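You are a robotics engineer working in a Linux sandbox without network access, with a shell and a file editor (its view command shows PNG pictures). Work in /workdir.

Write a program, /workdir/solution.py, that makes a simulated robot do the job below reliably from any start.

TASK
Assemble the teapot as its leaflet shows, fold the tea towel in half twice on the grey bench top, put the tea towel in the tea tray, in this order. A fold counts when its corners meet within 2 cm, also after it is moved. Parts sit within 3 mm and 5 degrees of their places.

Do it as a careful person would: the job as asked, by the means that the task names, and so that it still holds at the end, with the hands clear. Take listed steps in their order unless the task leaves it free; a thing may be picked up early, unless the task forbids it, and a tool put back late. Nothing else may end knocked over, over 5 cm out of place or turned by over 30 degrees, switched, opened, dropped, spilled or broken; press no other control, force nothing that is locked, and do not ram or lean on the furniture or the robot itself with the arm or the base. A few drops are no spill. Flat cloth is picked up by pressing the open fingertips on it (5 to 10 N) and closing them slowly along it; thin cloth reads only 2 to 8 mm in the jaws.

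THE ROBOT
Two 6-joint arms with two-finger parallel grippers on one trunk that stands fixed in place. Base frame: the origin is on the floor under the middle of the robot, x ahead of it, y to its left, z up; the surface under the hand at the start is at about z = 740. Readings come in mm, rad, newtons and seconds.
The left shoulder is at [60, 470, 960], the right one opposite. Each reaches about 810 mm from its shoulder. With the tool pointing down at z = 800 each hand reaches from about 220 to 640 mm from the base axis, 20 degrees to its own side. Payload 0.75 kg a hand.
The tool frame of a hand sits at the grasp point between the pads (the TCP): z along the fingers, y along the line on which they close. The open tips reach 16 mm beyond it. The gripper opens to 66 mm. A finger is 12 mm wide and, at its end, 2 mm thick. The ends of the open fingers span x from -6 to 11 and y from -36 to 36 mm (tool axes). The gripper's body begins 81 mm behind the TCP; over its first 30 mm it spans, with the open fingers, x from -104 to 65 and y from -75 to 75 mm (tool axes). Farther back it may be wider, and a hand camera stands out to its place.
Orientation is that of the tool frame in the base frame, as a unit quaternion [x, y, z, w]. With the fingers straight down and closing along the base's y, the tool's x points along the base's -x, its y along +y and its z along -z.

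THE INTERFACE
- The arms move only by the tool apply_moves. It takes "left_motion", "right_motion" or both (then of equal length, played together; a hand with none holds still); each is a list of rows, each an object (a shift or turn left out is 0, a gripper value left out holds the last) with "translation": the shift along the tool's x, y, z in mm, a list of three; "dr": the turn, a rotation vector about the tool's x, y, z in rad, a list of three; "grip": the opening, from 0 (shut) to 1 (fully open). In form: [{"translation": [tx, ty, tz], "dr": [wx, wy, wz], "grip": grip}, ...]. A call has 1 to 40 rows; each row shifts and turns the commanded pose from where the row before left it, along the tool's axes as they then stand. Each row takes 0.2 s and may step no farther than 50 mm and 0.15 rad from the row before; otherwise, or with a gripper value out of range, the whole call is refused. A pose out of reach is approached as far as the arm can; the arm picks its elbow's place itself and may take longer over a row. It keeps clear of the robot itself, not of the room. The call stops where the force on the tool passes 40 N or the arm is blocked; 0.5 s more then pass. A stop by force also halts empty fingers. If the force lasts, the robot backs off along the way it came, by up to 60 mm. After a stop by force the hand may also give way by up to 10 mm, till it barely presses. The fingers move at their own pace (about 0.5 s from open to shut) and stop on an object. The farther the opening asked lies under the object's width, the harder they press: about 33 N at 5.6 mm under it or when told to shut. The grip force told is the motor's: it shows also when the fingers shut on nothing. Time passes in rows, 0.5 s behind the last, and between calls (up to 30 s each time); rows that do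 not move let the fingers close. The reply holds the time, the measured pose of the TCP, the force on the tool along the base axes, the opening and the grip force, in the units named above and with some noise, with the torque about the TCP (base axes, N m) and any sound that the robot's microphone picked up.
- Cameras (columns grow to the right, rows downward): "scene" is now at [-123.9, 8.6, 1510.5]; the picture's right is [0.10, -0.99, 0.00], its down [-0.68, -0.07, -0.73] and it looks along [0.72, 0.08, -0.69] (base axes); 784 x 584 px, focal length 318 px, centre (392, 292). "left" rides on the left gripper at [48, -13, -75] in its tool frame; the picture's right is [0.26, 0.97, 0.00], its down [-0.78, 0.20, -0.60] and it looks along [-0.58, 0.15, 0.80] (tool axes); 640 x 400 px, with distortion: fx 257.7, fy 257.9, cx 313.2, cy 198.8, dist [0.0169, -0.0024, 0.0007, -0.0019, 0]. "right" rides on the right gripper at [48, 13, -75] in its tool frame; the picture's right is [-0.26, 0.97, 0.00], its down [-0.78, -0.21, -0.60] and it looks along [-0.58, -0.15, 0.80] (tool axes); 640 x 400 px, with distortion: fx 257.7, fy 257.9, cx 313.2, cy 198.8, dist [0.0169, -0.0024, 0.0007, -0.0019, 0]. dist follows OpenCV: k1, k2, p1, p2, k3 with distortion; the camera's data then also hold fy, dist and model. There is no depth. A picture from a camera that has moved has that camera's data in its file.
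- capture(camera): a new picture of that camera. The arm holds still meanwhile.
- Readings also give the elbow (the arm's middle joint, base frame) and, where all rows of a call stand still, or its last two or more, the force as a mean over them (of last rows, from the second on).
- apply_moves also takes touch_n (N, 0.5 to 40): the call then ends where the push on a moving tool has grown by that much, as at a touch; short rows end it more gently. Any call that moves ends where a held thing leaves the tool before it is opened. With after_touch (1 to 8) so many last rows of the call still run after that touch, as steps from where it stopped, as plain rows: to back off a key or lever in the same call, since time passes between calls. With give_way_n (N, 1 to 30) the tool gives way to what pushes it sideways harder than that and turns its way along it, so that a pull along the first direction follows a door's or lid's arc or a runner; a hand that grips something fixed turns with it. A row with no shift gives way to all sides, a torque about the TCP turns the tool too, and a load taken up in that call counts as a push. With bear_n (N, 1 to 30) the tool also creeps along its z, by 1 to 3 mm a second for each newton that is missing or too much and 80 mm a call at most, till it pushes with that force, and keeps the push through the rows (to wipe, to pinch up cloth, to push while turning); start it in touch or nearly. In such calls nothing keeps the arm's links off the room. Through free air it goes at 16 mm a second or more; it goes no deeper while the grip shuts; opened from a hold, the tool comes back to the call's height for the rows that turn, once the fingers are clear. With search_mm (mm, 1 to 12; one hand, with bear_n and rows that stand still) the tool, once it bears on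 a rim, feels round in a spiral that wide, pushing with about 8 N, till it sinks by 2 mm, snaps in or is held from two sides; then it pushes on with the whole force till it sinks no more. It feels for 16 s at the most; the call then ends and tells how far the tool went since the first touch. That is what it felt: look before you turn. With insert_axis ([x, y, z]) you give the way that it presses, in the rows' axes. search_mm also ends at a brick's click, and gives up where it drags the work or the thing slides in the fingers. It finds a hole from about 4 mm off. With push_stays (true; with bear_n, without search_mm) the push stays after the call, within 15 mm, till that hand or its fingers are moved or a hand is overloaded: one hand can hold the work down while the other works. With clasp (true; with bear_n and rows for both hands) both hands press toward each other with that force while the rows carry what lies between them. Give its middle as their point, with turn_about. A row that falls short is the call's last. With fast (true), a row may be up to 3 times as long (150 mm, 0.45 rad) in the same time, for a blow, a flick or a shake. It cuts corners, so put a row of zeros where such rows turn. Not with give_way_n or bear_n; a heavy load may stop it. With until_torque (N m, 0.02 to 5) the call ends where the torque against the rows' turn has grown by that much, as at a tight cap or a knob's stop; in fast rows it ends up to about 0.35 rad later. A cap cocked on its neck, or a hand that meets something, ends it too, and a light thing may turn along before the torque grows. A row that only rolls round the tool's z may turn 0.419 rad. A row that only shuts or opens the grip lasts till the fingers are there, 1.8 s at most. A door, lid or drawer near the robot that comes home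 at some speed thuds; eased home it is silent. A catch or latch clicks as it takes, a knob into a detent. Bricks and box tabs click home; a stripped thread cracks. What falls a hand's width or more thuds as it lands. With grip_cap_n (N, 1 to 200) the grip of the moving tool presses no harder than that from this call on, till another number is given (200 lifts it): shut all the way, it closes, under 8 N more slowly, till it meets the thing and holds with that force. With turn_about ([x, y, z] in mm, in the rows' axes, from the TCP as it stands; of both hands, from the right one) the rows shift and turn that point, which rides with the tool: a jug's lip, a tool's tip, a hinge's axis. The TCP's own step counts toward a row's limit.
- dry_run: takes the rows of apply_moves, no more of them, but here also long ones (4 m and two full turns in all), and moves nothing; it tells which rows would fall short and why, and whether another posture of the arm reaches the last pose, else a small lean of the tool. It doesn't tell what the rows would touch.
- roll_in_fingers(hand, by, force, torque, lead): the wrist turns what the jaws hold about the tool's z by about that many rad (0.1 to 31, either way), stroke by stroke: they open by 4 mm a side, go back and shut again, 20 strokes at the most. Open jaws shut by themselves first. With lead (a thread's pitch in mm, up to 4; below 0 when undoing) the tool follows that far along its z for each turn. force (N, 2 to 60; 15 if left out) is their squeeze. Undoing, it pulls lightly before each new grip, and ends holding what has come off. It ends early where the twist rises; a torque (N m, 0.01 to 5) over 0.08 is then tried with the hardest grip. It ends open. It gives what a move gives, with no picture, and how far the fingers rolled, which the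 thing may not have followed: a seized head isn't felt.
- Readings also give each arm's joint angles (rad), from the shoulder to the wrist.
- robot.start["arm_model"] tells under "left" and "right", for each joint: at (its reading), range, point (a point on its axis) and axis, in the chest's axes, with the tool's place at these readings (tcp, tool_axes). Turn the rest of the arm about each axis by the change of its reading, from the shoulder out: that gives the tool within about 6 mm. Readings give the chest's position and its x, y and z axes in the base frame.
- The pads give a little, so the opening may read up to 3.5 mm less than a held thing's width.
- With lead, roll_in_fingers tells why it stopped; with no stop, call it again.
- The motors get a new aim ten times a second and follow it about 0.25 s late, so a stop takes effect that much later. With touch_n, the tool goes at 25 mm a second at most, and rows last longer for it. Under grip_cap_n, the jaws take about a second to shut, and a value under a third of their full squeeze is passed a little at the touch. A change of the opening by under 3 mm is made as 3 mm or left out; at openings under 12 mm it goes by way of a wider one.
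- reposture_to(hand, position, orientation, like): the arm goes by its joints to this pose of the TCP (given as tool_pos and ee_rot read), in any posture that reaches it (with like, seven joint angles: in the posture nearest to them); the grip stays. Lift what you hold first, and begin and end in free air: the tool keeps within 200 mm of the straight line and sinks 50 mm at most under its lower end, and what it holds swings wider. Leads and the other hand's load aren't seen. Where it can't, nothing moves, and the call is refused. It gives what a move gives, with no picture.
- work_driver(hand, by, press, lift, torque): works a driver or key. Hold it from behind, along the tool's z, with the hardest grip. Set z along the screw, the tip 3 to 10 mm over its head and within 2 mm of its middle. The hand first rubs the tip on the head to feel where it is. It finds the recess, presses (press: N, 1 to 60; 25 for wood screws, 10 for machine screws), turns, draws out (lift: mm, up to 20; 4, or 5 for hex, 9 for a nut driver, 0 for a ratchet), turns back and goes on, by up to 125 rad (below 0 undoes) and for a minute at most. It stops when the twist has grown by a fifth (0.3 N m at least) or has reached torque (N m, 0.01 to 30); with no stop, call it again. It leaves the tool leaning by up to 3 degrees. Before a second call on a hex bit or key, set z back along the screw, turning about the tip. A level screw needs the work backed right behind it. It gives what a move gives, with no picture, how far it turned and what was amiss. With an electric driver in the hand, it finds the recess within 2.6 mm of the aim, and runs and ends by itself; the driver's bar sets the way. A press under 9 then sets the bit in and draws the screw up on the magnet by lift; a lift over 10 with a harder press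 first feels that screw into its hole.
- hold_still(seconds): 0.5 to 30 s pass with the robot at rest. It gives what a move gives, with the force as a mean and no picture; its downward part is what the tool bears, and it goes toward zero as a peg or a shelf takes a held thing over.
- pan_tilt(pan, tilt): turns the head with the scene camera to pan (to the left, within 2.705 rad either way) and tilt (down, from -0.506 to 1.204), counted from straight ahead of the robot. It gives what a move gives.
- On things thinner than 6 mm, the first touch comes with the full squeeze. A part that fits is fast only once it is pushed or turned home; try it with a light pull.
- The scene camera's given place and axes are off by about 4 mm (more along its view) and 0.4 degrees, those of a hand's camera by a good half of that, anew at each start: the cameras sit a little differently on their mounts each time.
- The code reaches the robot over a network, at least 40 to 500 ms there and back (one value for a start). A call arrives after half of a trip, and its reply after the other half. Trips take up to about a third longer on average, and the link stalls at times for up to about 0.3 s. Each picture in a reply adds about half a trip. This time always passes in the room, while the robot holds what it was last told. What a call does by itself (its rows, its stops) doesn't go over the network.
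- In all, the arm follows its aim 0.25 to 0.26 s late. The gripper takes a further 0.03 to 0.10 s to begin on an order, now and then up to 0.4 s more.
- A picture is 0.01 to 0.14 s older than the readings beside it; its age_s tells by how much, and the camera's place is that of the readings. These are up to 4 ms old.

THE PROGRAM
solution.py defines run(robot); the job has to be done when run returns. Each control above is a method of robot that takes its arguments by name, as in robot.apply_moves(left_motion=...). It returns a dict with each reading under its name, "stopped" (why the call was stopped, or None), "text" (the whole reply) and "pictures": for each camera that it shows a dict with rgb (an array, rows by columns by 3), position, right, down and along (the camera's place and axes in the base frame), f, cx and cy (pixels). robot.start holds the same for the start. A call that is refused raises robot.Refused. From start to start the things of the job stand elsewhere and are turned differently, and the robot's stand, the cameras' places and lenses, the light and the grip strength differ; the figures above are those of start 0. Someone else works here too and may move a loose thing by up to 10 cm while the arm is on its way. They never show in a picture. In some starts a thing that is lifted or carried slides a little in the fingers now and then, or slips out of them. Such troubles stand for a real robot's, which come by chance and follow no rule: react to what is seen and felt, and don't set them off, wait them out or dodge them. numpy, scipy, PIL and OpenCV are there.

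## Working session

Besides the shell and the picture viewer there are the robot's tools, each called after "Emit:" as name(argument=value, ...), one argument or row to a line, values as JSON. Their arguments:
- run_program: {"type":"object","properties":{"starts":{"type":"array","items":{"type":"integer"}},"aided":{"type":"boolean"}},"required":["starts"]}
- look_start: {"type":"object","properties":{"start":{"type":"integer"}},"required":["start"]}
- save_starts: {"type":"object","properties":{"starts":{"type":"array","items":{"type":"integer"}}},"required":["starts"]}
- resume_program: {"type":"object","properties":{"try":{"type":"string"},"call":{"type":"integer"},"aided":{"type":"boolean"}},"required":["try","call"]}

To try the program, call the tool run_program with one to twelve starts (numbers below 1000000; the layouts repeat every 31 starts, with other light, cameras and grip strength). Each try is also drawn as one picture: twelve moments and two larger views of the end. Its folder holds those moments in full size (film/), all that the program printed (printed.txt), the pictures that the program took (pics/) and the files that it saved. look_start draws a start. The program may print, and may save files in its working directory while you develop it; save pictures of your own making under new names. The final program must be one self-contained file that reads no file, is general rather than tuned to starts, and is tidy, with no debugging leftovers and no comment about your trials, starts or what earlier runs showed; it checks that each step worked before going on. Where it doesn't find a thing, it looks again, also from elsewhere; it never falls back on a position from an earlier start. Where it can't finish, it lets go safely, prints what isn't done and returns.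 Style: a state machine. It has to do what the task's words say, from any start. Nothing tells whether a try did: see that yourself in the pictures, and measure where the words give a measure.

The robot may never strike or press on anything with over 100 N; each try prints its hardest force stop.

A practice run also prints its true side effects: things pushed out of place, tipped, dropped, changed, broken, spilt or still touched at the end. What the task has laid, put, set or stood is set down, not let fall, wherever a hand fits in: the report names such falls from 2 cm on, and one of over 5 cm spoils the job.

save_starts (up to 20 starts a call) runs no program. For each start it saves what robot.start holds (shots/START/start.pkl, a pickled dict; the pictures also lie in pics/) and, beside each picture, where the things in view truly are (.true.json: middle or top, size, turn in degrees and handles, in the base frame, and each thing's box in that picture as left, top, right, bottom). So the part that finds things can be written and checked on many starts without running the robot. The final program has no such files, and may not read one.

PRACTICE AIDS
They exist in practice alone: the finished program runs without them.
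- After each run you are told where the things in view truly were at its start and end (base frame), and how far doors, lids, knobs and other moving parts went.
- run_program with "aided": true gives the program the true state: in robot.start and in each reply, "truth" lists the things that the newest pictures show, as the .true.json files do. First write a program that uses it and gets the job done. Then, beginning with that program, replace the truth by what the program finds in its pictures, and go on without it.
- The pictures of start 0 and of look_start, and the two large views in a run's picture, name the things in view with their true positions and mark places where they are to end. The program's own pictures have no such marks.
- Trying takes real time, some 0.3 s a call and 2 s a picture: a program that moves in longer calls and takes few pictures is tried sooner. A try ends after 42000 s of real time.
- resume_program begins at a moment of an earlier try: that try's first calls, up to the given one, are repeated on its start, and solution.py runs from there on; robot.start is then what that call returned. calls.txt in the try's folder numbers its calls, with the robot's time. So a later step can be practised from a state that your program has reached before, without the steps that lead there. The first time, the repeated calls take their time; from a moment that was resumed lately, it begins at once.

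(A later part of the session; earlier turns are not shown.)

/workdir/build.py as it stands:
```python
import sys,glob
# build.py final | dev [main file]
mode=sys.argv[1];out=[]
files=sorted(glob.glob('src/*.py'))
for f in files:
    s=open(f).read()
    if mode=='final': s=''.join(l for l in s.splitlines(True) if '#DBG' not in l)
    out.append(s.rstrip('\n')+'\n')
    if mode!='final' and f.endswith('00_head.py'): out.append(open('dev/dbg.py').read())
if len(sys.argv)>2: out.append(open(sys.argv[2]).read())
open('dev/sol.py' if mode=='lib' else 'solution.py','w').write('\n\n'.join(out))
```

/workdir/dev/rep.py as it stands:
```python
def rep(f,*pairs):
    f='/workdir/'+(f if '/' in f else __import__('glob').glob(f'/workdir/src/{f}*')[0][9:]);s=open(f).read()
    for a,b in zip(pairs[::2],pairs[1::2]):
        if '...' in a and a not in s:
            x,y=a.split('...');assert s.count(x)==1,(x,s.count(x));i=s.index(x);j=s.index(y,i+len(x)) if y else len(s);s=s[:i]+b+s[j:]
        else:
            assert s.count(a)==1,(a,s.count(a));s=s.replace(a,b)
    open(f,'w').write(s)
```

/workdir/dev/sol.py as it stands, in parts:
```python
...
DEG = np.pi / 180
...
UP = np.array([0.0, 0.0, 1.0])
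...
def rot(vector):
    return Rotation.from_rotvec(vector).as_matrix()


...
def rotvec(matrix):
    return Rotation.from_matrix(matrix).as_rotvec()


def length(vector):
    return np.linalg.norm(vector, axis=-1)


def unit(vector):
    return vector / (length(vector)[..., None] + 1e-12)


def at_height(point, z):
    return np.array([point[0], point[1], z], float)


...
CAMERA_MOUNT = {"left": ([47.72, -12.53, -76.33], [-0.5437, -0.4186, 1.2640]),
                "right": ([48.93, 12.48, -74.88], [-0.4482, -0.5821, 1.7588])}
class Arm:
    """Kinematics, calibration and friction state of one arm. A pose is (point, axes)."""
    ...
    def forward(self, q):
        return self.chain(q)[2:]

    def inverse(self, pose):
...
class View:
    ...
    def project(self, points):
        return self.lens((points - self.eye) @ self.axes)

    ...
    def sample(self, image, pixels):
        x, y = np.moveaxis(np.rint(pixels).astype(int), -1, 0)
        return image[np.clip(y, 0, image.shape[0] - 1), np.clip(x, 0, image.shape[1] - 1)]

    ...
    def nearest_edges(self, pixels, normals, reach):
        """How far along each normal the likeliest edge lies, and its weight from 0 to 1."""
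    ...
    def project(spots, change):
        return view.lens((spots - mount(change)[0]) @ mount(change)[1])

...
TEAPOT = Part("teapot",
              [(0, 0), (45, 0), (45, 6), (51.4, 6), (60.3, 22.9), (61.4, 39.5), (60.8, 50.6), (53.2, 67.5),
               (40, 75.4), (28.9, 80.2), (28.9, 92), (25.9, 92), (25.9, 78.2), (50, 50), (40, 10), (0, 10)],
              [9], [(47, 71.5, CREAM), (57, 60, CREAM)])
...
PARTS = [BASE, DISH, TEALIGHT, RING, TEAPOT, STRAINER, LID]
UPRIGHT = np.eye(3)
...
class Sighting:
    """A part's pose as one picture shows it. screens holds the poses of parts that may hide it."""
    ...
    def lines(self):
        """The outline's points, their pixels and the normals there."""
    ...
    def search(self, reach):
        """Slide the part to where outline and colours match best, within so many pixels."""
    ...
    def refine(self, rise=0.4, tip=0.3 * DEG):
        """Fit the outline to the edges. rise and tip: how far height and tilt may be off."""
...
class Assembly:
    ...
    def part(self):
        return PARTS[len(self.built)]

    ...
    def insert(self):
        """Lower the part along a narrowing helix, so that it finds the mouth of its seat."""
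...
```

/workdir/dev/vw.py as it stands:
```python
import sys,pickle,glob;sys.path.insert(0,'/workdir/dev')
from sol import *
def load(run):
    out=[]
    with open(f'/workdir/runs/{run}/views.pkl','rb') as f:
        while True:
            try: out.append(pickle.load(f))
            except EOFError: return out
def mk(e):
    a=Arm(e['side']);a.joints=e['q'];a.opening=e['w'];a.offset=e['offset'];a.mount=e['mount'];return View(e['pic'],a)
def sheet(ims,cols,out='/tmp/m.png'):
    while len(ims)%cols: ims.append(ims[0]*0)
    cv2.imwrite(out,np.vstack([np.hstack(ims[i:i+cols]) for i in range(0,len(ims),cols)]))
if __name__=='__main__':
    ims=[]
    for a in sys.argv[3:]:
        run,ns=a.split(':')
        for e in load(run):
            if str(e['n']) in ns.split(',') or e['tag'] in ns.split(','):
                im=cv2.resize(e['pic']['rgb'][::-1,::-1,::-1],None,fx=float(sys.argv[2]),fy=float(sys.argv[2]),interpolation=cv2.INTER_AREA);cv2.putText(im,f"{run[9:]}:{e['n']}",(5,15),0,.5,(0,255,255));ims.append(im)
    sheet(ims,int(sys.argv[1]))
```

View /tmp/m.png

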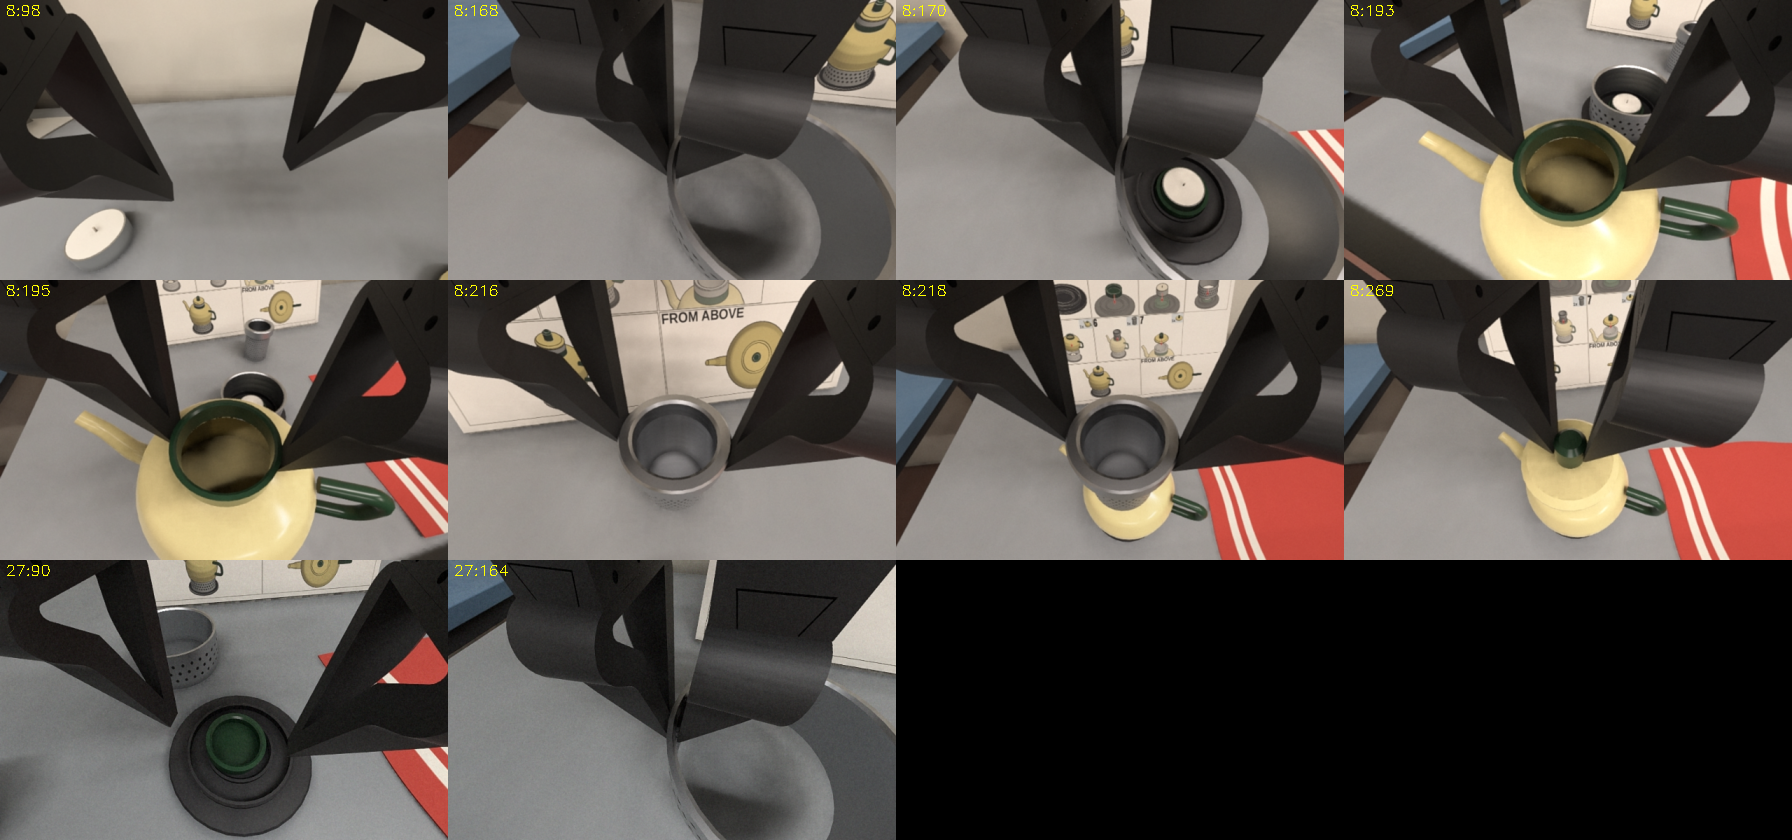

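```bash
cd /workdir && python3 - <<'E'
import sys;sys.path.insert(0,'dev')
from rep import rep
rep('30',"    def refine(self...def scan",'''    def refine(self, rise=0.3, tip=0.2 * DEG):
        """Fit the outline to the edges. rise and tip: how far height and tilt may be off."""
        view = self.view
        stiffness = np.diag([20, 20, rise, tip, tip]) / np.array([20, 20, rise, tip, tip]) ** 3
        total = np.zeros(5)
        for reach in (7, 6, 5, 4, 3, 3, 2, 2) if self.distance < 300 else (3, 2, 2, 2):
            points, pixels, normals = self.lines()
            clear = view.sample(view.clear, pixels)
            if clear.sum() < 10:
                break
            gaps, weights = view.nearest_edges(pixels, normals, reach)
            weights *= clear * 10 / clear.sum() / (1 + (3 * gaps / reach) ** 2)
            pivot = self.foot + self.axes[:, 2] * self.part.height / 2
            motions = [*np.eye(3), *(np.cross(axis, points - pivot) for axis in np.eye(3)[:2])]
            slopes = np.array([((view.project(points + motion / 1000) - pixels) * normals).sum(1) * 1000
                               for motion in motions])
            step = np.linalg.solve(slopes * weights @ slopes.T + stiffness, slopes * weights @ gaps - stiffness @ total)
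            total += step
            turn = rot([*step[3:], 0])
            self.foot, self.axes = pivot + step[:3] + turn @ (self.foot - pivot), turn @ self.axes
        return self.search(0)


''',"np.diag([20, 20, rise, tip, tip]) / np.array([20, 20, rise, tip, tip]) ** 3","np.diag(1 / np.array([20, 20, rise, tip, tip]) ** 2)")
E
python3 build.py lib; cat > dev/kin.py <<'E'
from vw import *
import json
key=lambda p:p.name.split()[-1]
OUT=[]
for run in sys.argv[1:]:
    E=load(run)
    for side in('left','right'):
        W=[e for e in E if e['side']==side];a=mk(W[0]).arm;sv=[]
        for f in sorted(glob.glob(f'runs/{run}/pics/*{side}.png'))[1:-len(W)]:
            p=json.load(open(f[:-3]+'json'));p=p.get('camera_data',p);ax=np.column_stack([p[k] for k in('right','down','along')]);ax=rot(rotvec(ax))@rot(CAMERA_MOUNT[side][1]).T
            sv.append({**W[0],'n':0,'w':66,'truth':E[0]['truth'],'pic':{**W[0]['pic'],'rgb':cv2.imread(f)[...,::-1]},'q':a.inverse((p['position']-ax@CAMERA_MOUNT[side][0],ax))})
        O=[]
        for e in sv+W:
            v=mk(e);T={p:e['truth'][key(p)] for p in PARTS};poses={p:(at_height(t['centre'],(sum(t['foot_top_z'])+t['centre'][2])/3-p.height/2),UPRIGHT) for p,t in T.items()}
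            for p in PARTS:
                if T[p]['tilt']>0 or p is TEAPOT or length(poses[p][0]-v.eye)>450: continue
                s=Sighting(v,p,poses[p],poses).search(14)
                if s.merit<.3 or s.share<.7: continue
                s.refine(30,.3*DEG)
                if s.merit>.55: O.append((e['n'],key(p),e['q'],(s.foot+s.axes[:,2]*p.height/2-v.eye)@v.axes,poses[p][0]+UP*p.height/2,p.radius))
        OUT.append((run,side,a.offset,a.mount,O))
pickle.dump(OUT,open('/tmp/kin.pkl','wb'))
E
cat > dev/kin2.py <<'E'
from vw import *
for run,side,off,mount,O in pickle.load(open('/tmp/kin.pkl','rb')):
    a=Arm(side);M=np.array([o[3] for o in O]);r=unit(M);d=length(M);al=1+.002*d*d/[o[5] for o in O]
    def f(x,use):
        x=x*use;P=[]
        for o in O:
            q=o[2];pt,ax=a.forward(q+x[:6]*2.5*DEG+x[12:18]*.01*(q-[0,.7,1.5,0,.9,0]));R=rot([*x[6:8]*.5*DEG,0]);pt=a.shoulder+R@(pt-a.shoulder)+x[9:12]*5;ax=R@ax
            P.append(((o[4]-pt)@ax-mount[0])@mount[1])
        m=P-M;dp=(m*r).sum(1);return np.r_[((m-r*dp[:,None])/.5+r*(dp/al)[:,None]).ravel(),x]
    print(run,side,len(O))
    for name,ix in(('off',[]),('tilt',[6,7]),('shift',[9,10,11]),('gain',range(12,18)),('t+s',[6,7,9,10,11])):
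        use=np.zeros(18);use[[*range(6),*ix]]=1;x=np.zeros(18);x[:6]=off/2.5/DEG;s=least_squares(f,x,args=(use,),loss='soft_l1',max_nfev=15)
        print('  ',name,round(s.cost),s.x[:6]*2.5,s.x[list(ix)])
E
cat runs/010_start8/pics/0[01]*_left.json | head -c 600; python3 dev/kin.py 010_start8 010_start27 010_start19 && python3 dev/kin2.py
```

```text
{"position": [265.9, 151.1, 1125.1], "right": [-0.2526, 0.9675, 0.0138], "down": [0.7818, 0.1957, 0.5919], "along": [0.57, 0.1603, -0.8059], "f": 257.7, "cx": 313.2, "cy": 198.8, "fy": 257.9, "dist": [0.0169, -0.0024, 0.0007, -0.0019, 0], "model": "radial", "age_s": 0.033}{"position": [81.9, 329.3, 1011.9], "right": [-0.3211, 0.9457, -0.0519], "down": [0.6403, 0.2572, 0.7238], "along": [0.6978, 0.1991, -0.6881], "f": 257.7, "cx": 313.2, "cy": 198.8, "fy": 257.9, "dist": [0.0169, -0.0024, 0.0007, -0.0019, 0], "model": "radial", "age_s": 0.032}{"position": [141.5, 636.7, 1008.3], "right": [0.795010_start8 left 72
   off 104 [ 1.1  0.2 -0.7 -2.5  1.7  6.2] []
   tilt 103 [ 1.   0.2 -0.7 -2.5  1.6  6.1] [ 0.2 -0. ]
   shift 73 [ 0.8 -0.3 -0.1 -2.6  1.4  6. ] [ 0.6  0.2 -0.3]
   gain 86 [ 1.1  0.2 -0.8 -2.6  1.7  6.2] [-0.1 -0.2  0.3 -0.1 -0.3  0. ]
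   t+s 67 [ 0.7 -0.5 -0.  -2.6  1.4  6. ] [-0.1  0.8  0.9  0.4  0.2]
010_start8 right 16
   off 22 [ 1.1  0.1  0.  -2.5 -0.9  1.9] []
   tilt 14 [ 0.9  0.7 -0.3 -2.4 -0.7  1.8] [ 1.  -0.5]
   shift 5 [ 0.6  0.7 -0.8 -2.3 -0.5  1.7] [-0.8  0.8  0.3]
   gain 9 [ 1.  -0.3  0.5 -2.3 -1.3  2. ] [ 0.1  0.1 -0.4  0.7 -0.1  0.1]
   t+s 4 [ 0.6  0.8 -0.8 -2.3 -0.6  1.7] [ 0.4 -0.7 -0.9  0.5 -0.2]
010_start27 left 27
   off 38 [-1.3  0.   0.1  2.8 -1.   4. ] []
   tilt 38 [-1.4  0.   0.2  2.8 -1.2  4. ] [ 0.1 -0.3]
   shift 21 [-0.9  0.9 -0.5  2.8 -1.   4.2] [-0.7 -0.5  0.9]
   gain 22 [-1.3 -0.1  0.2  2.9 -0.9  4.1] [ 0.1  1.6  0.8  0.  -0.4 -0.5]
   t+s 19 [-0.9  1.1 -0.6  2.9 -1.   4.2] [-0.4 -0.9 -1.  -0.3  0.4]
010_start27 right 16
   off 20 [ 0.1 -0.6  1.   0.1 -1.3  3. ] []
   tilt 12 [-0.  -0.4 -0.1  0.3 -0.5  2.9] [-0.   0.9]
   shift 9 [-0.1 -0.3 -0.1  0.4 -0.7  2.9] [-0.6  0.  -0.7]
   gain 10 [-0.  -0.7  1.3  0.3 -1.7  3.2] [ 0.4 -0.4 -0.5  1.1 -0.1  0.5]
   t+s 7 [ 0.  -0.  -0.2  0.4 -0.7  2.9] [ 0.3  0.4 -0.3 -0.3  0.2]
010_start19 left 17
   off 18 [-0.3  0.5 -1.   0.8  1.1 -3.2] []
   tilt 16 [-0.3  0.7 -0.8  0.8  0.9 -3.2] [-0.5 -0.4]
   shift 17 [-0.2  0.6 -0.9  0.8  0.9 -3.2] [-0.  -0.2  0.3]
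   gain 14 [-0.4  0.3 -0.6  0.8  0.7 -3.1] [-0.2  0.4  0.3  0.1 -0.5  0.2]
   t+s 16 [-0.3  0.8 -0.9  0.9  0.9 -3.2] [-0.8 -0.5 -0.1  0.2 -0.1]
010_start19 right 13
   off 10 [-0.4  0.3 -0.7  1.1  0.4  1.9] []
   tilt 6 [-0.3  0.5 -0.1  0.9 -0.   1.9] [ 0.4 -0.9]
   shift 7 [-0.3  0.3 -0.1  0.9 -0.   1.9] [0.2 0.1 0.8]
   gain 4 [-0.3  0.3 -0.5  1.   0.2  1.9] [-0.1 -0.3 -0.1  0.8 -0.1 -0.3]
   t+s 6 [-0.3  0.5 -0.1  0.9 -0.1  1.9] [ 0.4 -0.7  0.1 -0.1  0.4]
```

```bash
cd /workdir && ls && wc -l src/*.py dev/*.py && cat build.py && cat src/00_head.py src/10_arm.py
```

```text
build.py
dev
log.txt
pics
runs
shots
solution.py
src
start0
tab.py
    61 src/00_head.py
   184 src/10_arm.py
   130 src/20_view.py
   173 src/30_parts.py
    56 src/40_calib.py
   137 src/50_bench.py
    39 src/60_grasp.py
   305 src/70_job.py
    14 dev/asm.py
   168 dev/ba.py
    19 dev/cal_t.py
    23 dev/cam.py
    51 dev/cloth1.py
    24 dev/col.py
     9 dev/crop.py
    61 dev/dbg.py
    24 dev/errfit.py
    29 dev/fing1.py
    89 dev/fing2.py
    22 dev/kin.py
    13 dev/kin2.py
    30 dev/lib0.py
    58 dev/lib1.py
    13 dev/mont.py
    21 dev/ov.py
    74 dev/prof.py
     8 dev/rep.py
    10 dev/scan_t.py
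    10 dev/sheet.py
  1162 dev/sol.py
    28 dev/survey0.py
    21 dev/vw.py
  3066 total
import sys,glob
# build.py final | dev [main file]
mode=sys.argv[1];out=[]
files=sorted(glob.glob('src/*.py'))
for f in files:
    s=open(f).read()
    if mode=='final': s=''.join(l for l in s.splitlines(True) if '#DBG' not in l)
    out.append(s.rstrip('\n')+'\n')
    if mode!='final' and f.endswith('00_head.py'): out.append(open('dev/dbg.py').read())
if len(sys.argv)>2: out.append(open(sys.argv[2]).read())
open('dev/sol.py' if mode=='lib' else 'solution.py','w').write('\n\n'.join(out))
"""Assemble the teapot, fold the tea towel twice and lay it in the tea tray.

Lengths are in mm and angles in rad, in the robot's base frame unless said otherwise.
"""
from collections import namedtuple

import cv2
import numpy as np
from scipy.optimize import least_squares
from scipy.spatial import cKDTree
from scipy.spatial.transform import Rotation

DEG = np.pi / 180
BENCH = 740.0
UP = np.array([0.0, 0.0, 1.0])


class StepFailed(Exception):
    """A step did not come out as it should."""


def rot(vector):
    return Rotation.from_rotvec(vector).as_matrix()


def rot_y(angle):
    c, s = np.cos(angle), np.sin(angle)
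    return np.array([[c, 0, s], [0, 1, 0], [-s, 0, c]])


def rot_z(angle):
    c, s = np.cos(angle), np.sin(angle)
    return np.array([[c, -s, 0], [s, c, 0], [0, 0, 1]])


def rotvec(matrix):
    return Rotation.from_matrix(matrix).as_rotvec()


def length(vector):
    return np.linalg.norm(vector, axis=-1)


def unit(vector):
    return vector / (length(vector)[..., None] + 1e-12)


def at_height(point, z):
    return np.array([point[0], point[1], z], float)


def bearing(vector):
    return np.arctan2(vector[1], vector[0])


def direction(angle):
    return np.array([np.cos(angle), np.sin(angle), 0.0])


def wrap(angle, period=2 * np.pi):
    return (angle + period / 2) % period - period / 2
# ---------------------------------------------------------------- arms

UPPER_ARM, FOREARM, HAND = 305.85, 300.0, 199.7
MAX_OPENING = 66.0
FINGERTIP = np.array([4.5, 0.0, 16.0])
TOOL_DOWN = np.diag([-1.0, 1.0, -1.0])
CAMERA_MOUNT = {"left": ([47.72, -12.53, -76.33], [-0.5437, -0.4186, 1.2640]),
                "right": ([48.93, 12.48, -74.88], [-0.4482, -0.5821, 1.7588])}


class Arm:
    """Kinematics, calibration and friction state of one arm. A pose is (point, axes)."""

    def __init__(self, side):
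        self.side = side
        self.sign = 1 if side == "left" else -1
        self.shoulder = np.array([60.0, 470.0 * self.sign, 960.0])
        self.mount = (np.array(CAMERA_MOUNT[side][0]), rot(CAMERA_MOUNT[side][1]))
        self.joints = np.zeros(6)   # as the motors read them
        self.offset = np.zeros(6)   # true angle minus reading
        self.slack = np.zeros(6)    # where each aim stands in its friction band, -1 to 1
        self.opening = MAX_OPENING
        self.force = np.zeros(3)

    def chain(self, q):
        """Elbow, wrist, TCP and tool axes at the joint angles q."""
        upper = rot_z(q[0]) @ rot_y(q[1])
        fore = upper @ rot_y(q[2])
        axes = fore @ rot_z(q[3]) @ rot_y(q[4]) @ rot_z(q[5])
        elbow = self.shoulder + UPPER_ARM * upper[:, 2]
        wrist = elbow + FOREARM * fore[:, 2]
        return elbow, wrist, wrist + HAND * axes[:, 2], axes

    def forward(self, q):
        return self.chain(q)[2:]

    def inverse(self, pose):
        point, axes = pose
        wrist = point - HAND * axes[:, 2] - self.shoulder
        cosine = (wrist @ wrist - UPPER_ARM ** 2 - FOREARM ** 2) / (2 * UPPER_ARM * FOREARM)
        elbow = np.arccos(np.clip(cosine, -1, 1))
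        waist = bearing(wrist)
        shoulder = (np.arctan2(length(wrist[:2]), wrist[2])
                    - np.arctan2(FOREARM * np.sin(elbow), UPPER_ARM + FOREARM * np.cos(elbow)))
        rest = (rot_z(waist) @ rot_y(shoulder + elbow)).T @ axes
        twist = wrap(np.arctan2(rest[1, 2], rest[0, 2]), np.pi)
        rest = rot_z(-twist) @ rest
        return np.array([waist, shoulder, elbow, twist,
                         np.arctan2(rest[0, 2], rest[2, 2]), np.arctan2(rest[1, 0], rest[1, 1])])

    def reaches(self, pose):
        """Whether the pose keeps clear of the joints' ends and of a straight elbow or wrist."""
        q = self.inverse(pose) / DEG
        return q[1] < 77 and 28 < q[2] < 158 and abs(q[3]) < 75 and 12 < q[4] < 115 and abs(q[5]) < 166

    @property
    def pose(self):
        return self.forward(self.joints + self.offset)

    def facing(self, point, lean=0.0, roll=0.0):
        """Tool axes pointing down at a point, leaning away from the shoulder."""
        return rot_z(bearing(point - self.shoulder)) @ rot_y(-lean) @ rot_z(roll) @ TOOL_DOWN

    @staticmethod
    def friction(q):
        """Sag under gravity and half the width of the friction band, for each joint."""
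        fore, hand = np.sin(q[1] + q[2]), np.sin(q[1] + q[2] + q[4])
        load = np.sin(q[1]) + 0.76 * fore + 0.19 * hand
        sag = np.array([0, 14.2 * load, 9.2 * fore, 0, 5.2 * hand, 0])
        band = np.array([2.2, 4.3 + 6.6 * abs(load), 5.5, 2.1, 2.6, 2.1])
        return sag / 1000, band / 1000

    def aim(self, q, slack):
        sag, band = self.friction(q)
        return q - sag + slack * band

    def aims(self, path):
        """Joint aims that take the tool along the path, beginning with the present aim."""
        q, slack = self.joints, self.slack
        aims = [self.aim(q, slack)]
        for index, pose in enumerate(path):
            goal = self.inverse(pose) - self.offset
            ahead = np.clip(slack + (goal - q) / 0.0005, -1, 1)
            if index == 0:
                aims.append(self.aim(q, slack + 0.8 * (ahead - slack)))
            q, slack = goal, ahead
            aims.append(self.aim(q, slack))
        return np.array(aims)

    def read(self, reply, aim=None):
        """Take in the readings, and work out where the last aim stands in the friction band."""
        side = self.side
        axes = Rotation.from_quat(reply[side + "_ee_rot"]).as_matrix()
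        self.joints = self.inverse((np.array(reply[side + "_tool_pos"]), axes))
        self.opening = reply[side + "_gripper_width"]
        self.force = np.array(reply[side + "_ft_force"])
        if aim is not None:
            sag, band = self.friction(self.joints)
            self.slack = np.clip((aim - self.joints + sag) / band, -1, 1)

    def line(self, goal, step=30.0, start=None, count=None):
        """Poses along a straight line; the hand turns the way that its wrist allows."""
        point, axes = start = start or self.pose
        change = self.inverse(goal) - self.inverse(start)
        yaw = rotvec(goal[1] @ axes.T)[2]
        yaw += 2 * np.pi * np.round((change[0] - change[5] - yaw) / (2 * np.pi))
        rest = rotvec(rot_z(-yaw) @ goal[1] @ axes.T)
        turn = abs(yaw) + length(rest)
        count = count or int(np.ceil(max(length(goal[0] - point) / step, turn / min(0.12, step / 150), 1)))
        return [(point + (goal[0] - point) * t, rot_z(yaw * t) @ rot(rest * t) @ axes)
                for t in np.arange(1, count + 1) / count]


def rows_between(poses):
    return [{"translation": (a[1].T @ (b[0] - a[0])).tolist(), "dr": rotvec(a[1].T @ b[1]).tolist()}
            for a, b in zip(poses, poses[1:])]


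class Rig:
    """The robot's motions, in true poses."""

    def __init__(self, robot):
        self.robot = robot
        self.left, self.right = self.arms = Arm("left"), Arm("right")
        for arm in self.arms:
            arm.read(robot.start)

    def play(self, rows, aims=None, **options):
        """One call of apply_moves. Returns whether it ended at a touch that was asked for."""
        reply = self.robot.apply_moves(**{arm.side + "_motion": rows[arm] for arm in rows}, **options)
        dbg_reply(reply, rows, options)  #DBG
        stopped = reply["stopped"]
        for arm in self.arms:
            arm.read(reply, (aims or {}).get(arm))
            if stopped and arm in rows:
                arm.read(reply, arm.joints)
        if stopped and "as much as was asked" not in stopped:
            raise StepFailed(stopped)
        return bool(stopped)

    def follow(self, paths, rest=2, **options):
        """Move the arms together along paths of equal length, then let them come to rest."""
        aims = {arm: arm.aims(path) for arm, path in paths.items()}
        parts = 1
        for arm in aims:
            rows = rows_between([arm.forward(q) for q in aims[arm]])
            parts = np.maximum(parts, [max(length(np.array(row["translation"])) / 46,
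                                           length(np.array(row["dr"])) / 0.14) for row in rows])
        rows = {}
        for arm, coarse in aims.items():
            fine = [coarse[0]]
            for a, b, n in zip(coarse, coarse[1:], np.ceil(parts).astype(int)):
                fine += [a + (b - a) * (k + 1) / n for k in range(n)]
            aims[arm] = fine[1:] + fine[-1:] * rest
            rows[arm] = rows_between([arm.forward(q) for q in fine]) + [{}] * rest
        for first in range(0, len(rows[arm]), 40):
            batch = slice(first, first + 40)
            if self.play({arm: rows[arm][batch] for arm in rows},
                         {arm: aims[arm][batch][-1] for arm in rows}, **options):
                return True
        return False

    def move(self, arm, *poses, step=30.0, **options):
        """Move one arm in straight lines through the poses."""
        path = [arm.pose]
        for pose in poses:
            path += arm.line(pose, step, path[-1])
        return self.follow({arm: path[1:]}, **options)

    def shift(self, arm, by, **options):
        point, axes = arm.pose
        return self.move(arm, (point + by, axes), **options)

    def settle(self, arm, pose, tolerance=1.0, step=15.0):
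        """Move to the pose and correct until the readings agree with it."""
        for _ in range(5):
            if length(arm.pose[0] - pose[0]) < tolerance:
                break
            self.move(arm, pose, step=step)

    def grip(self, arms, *openings, **options):
        """Take the jaws through these openings, in mm."""
        rows = [{"grip": float(np.clip(opening / MAX_OPENING, 0, 1))} for opening in openings] + [{}]
        self.play({arm: rows for arm in arms}, **options)
```

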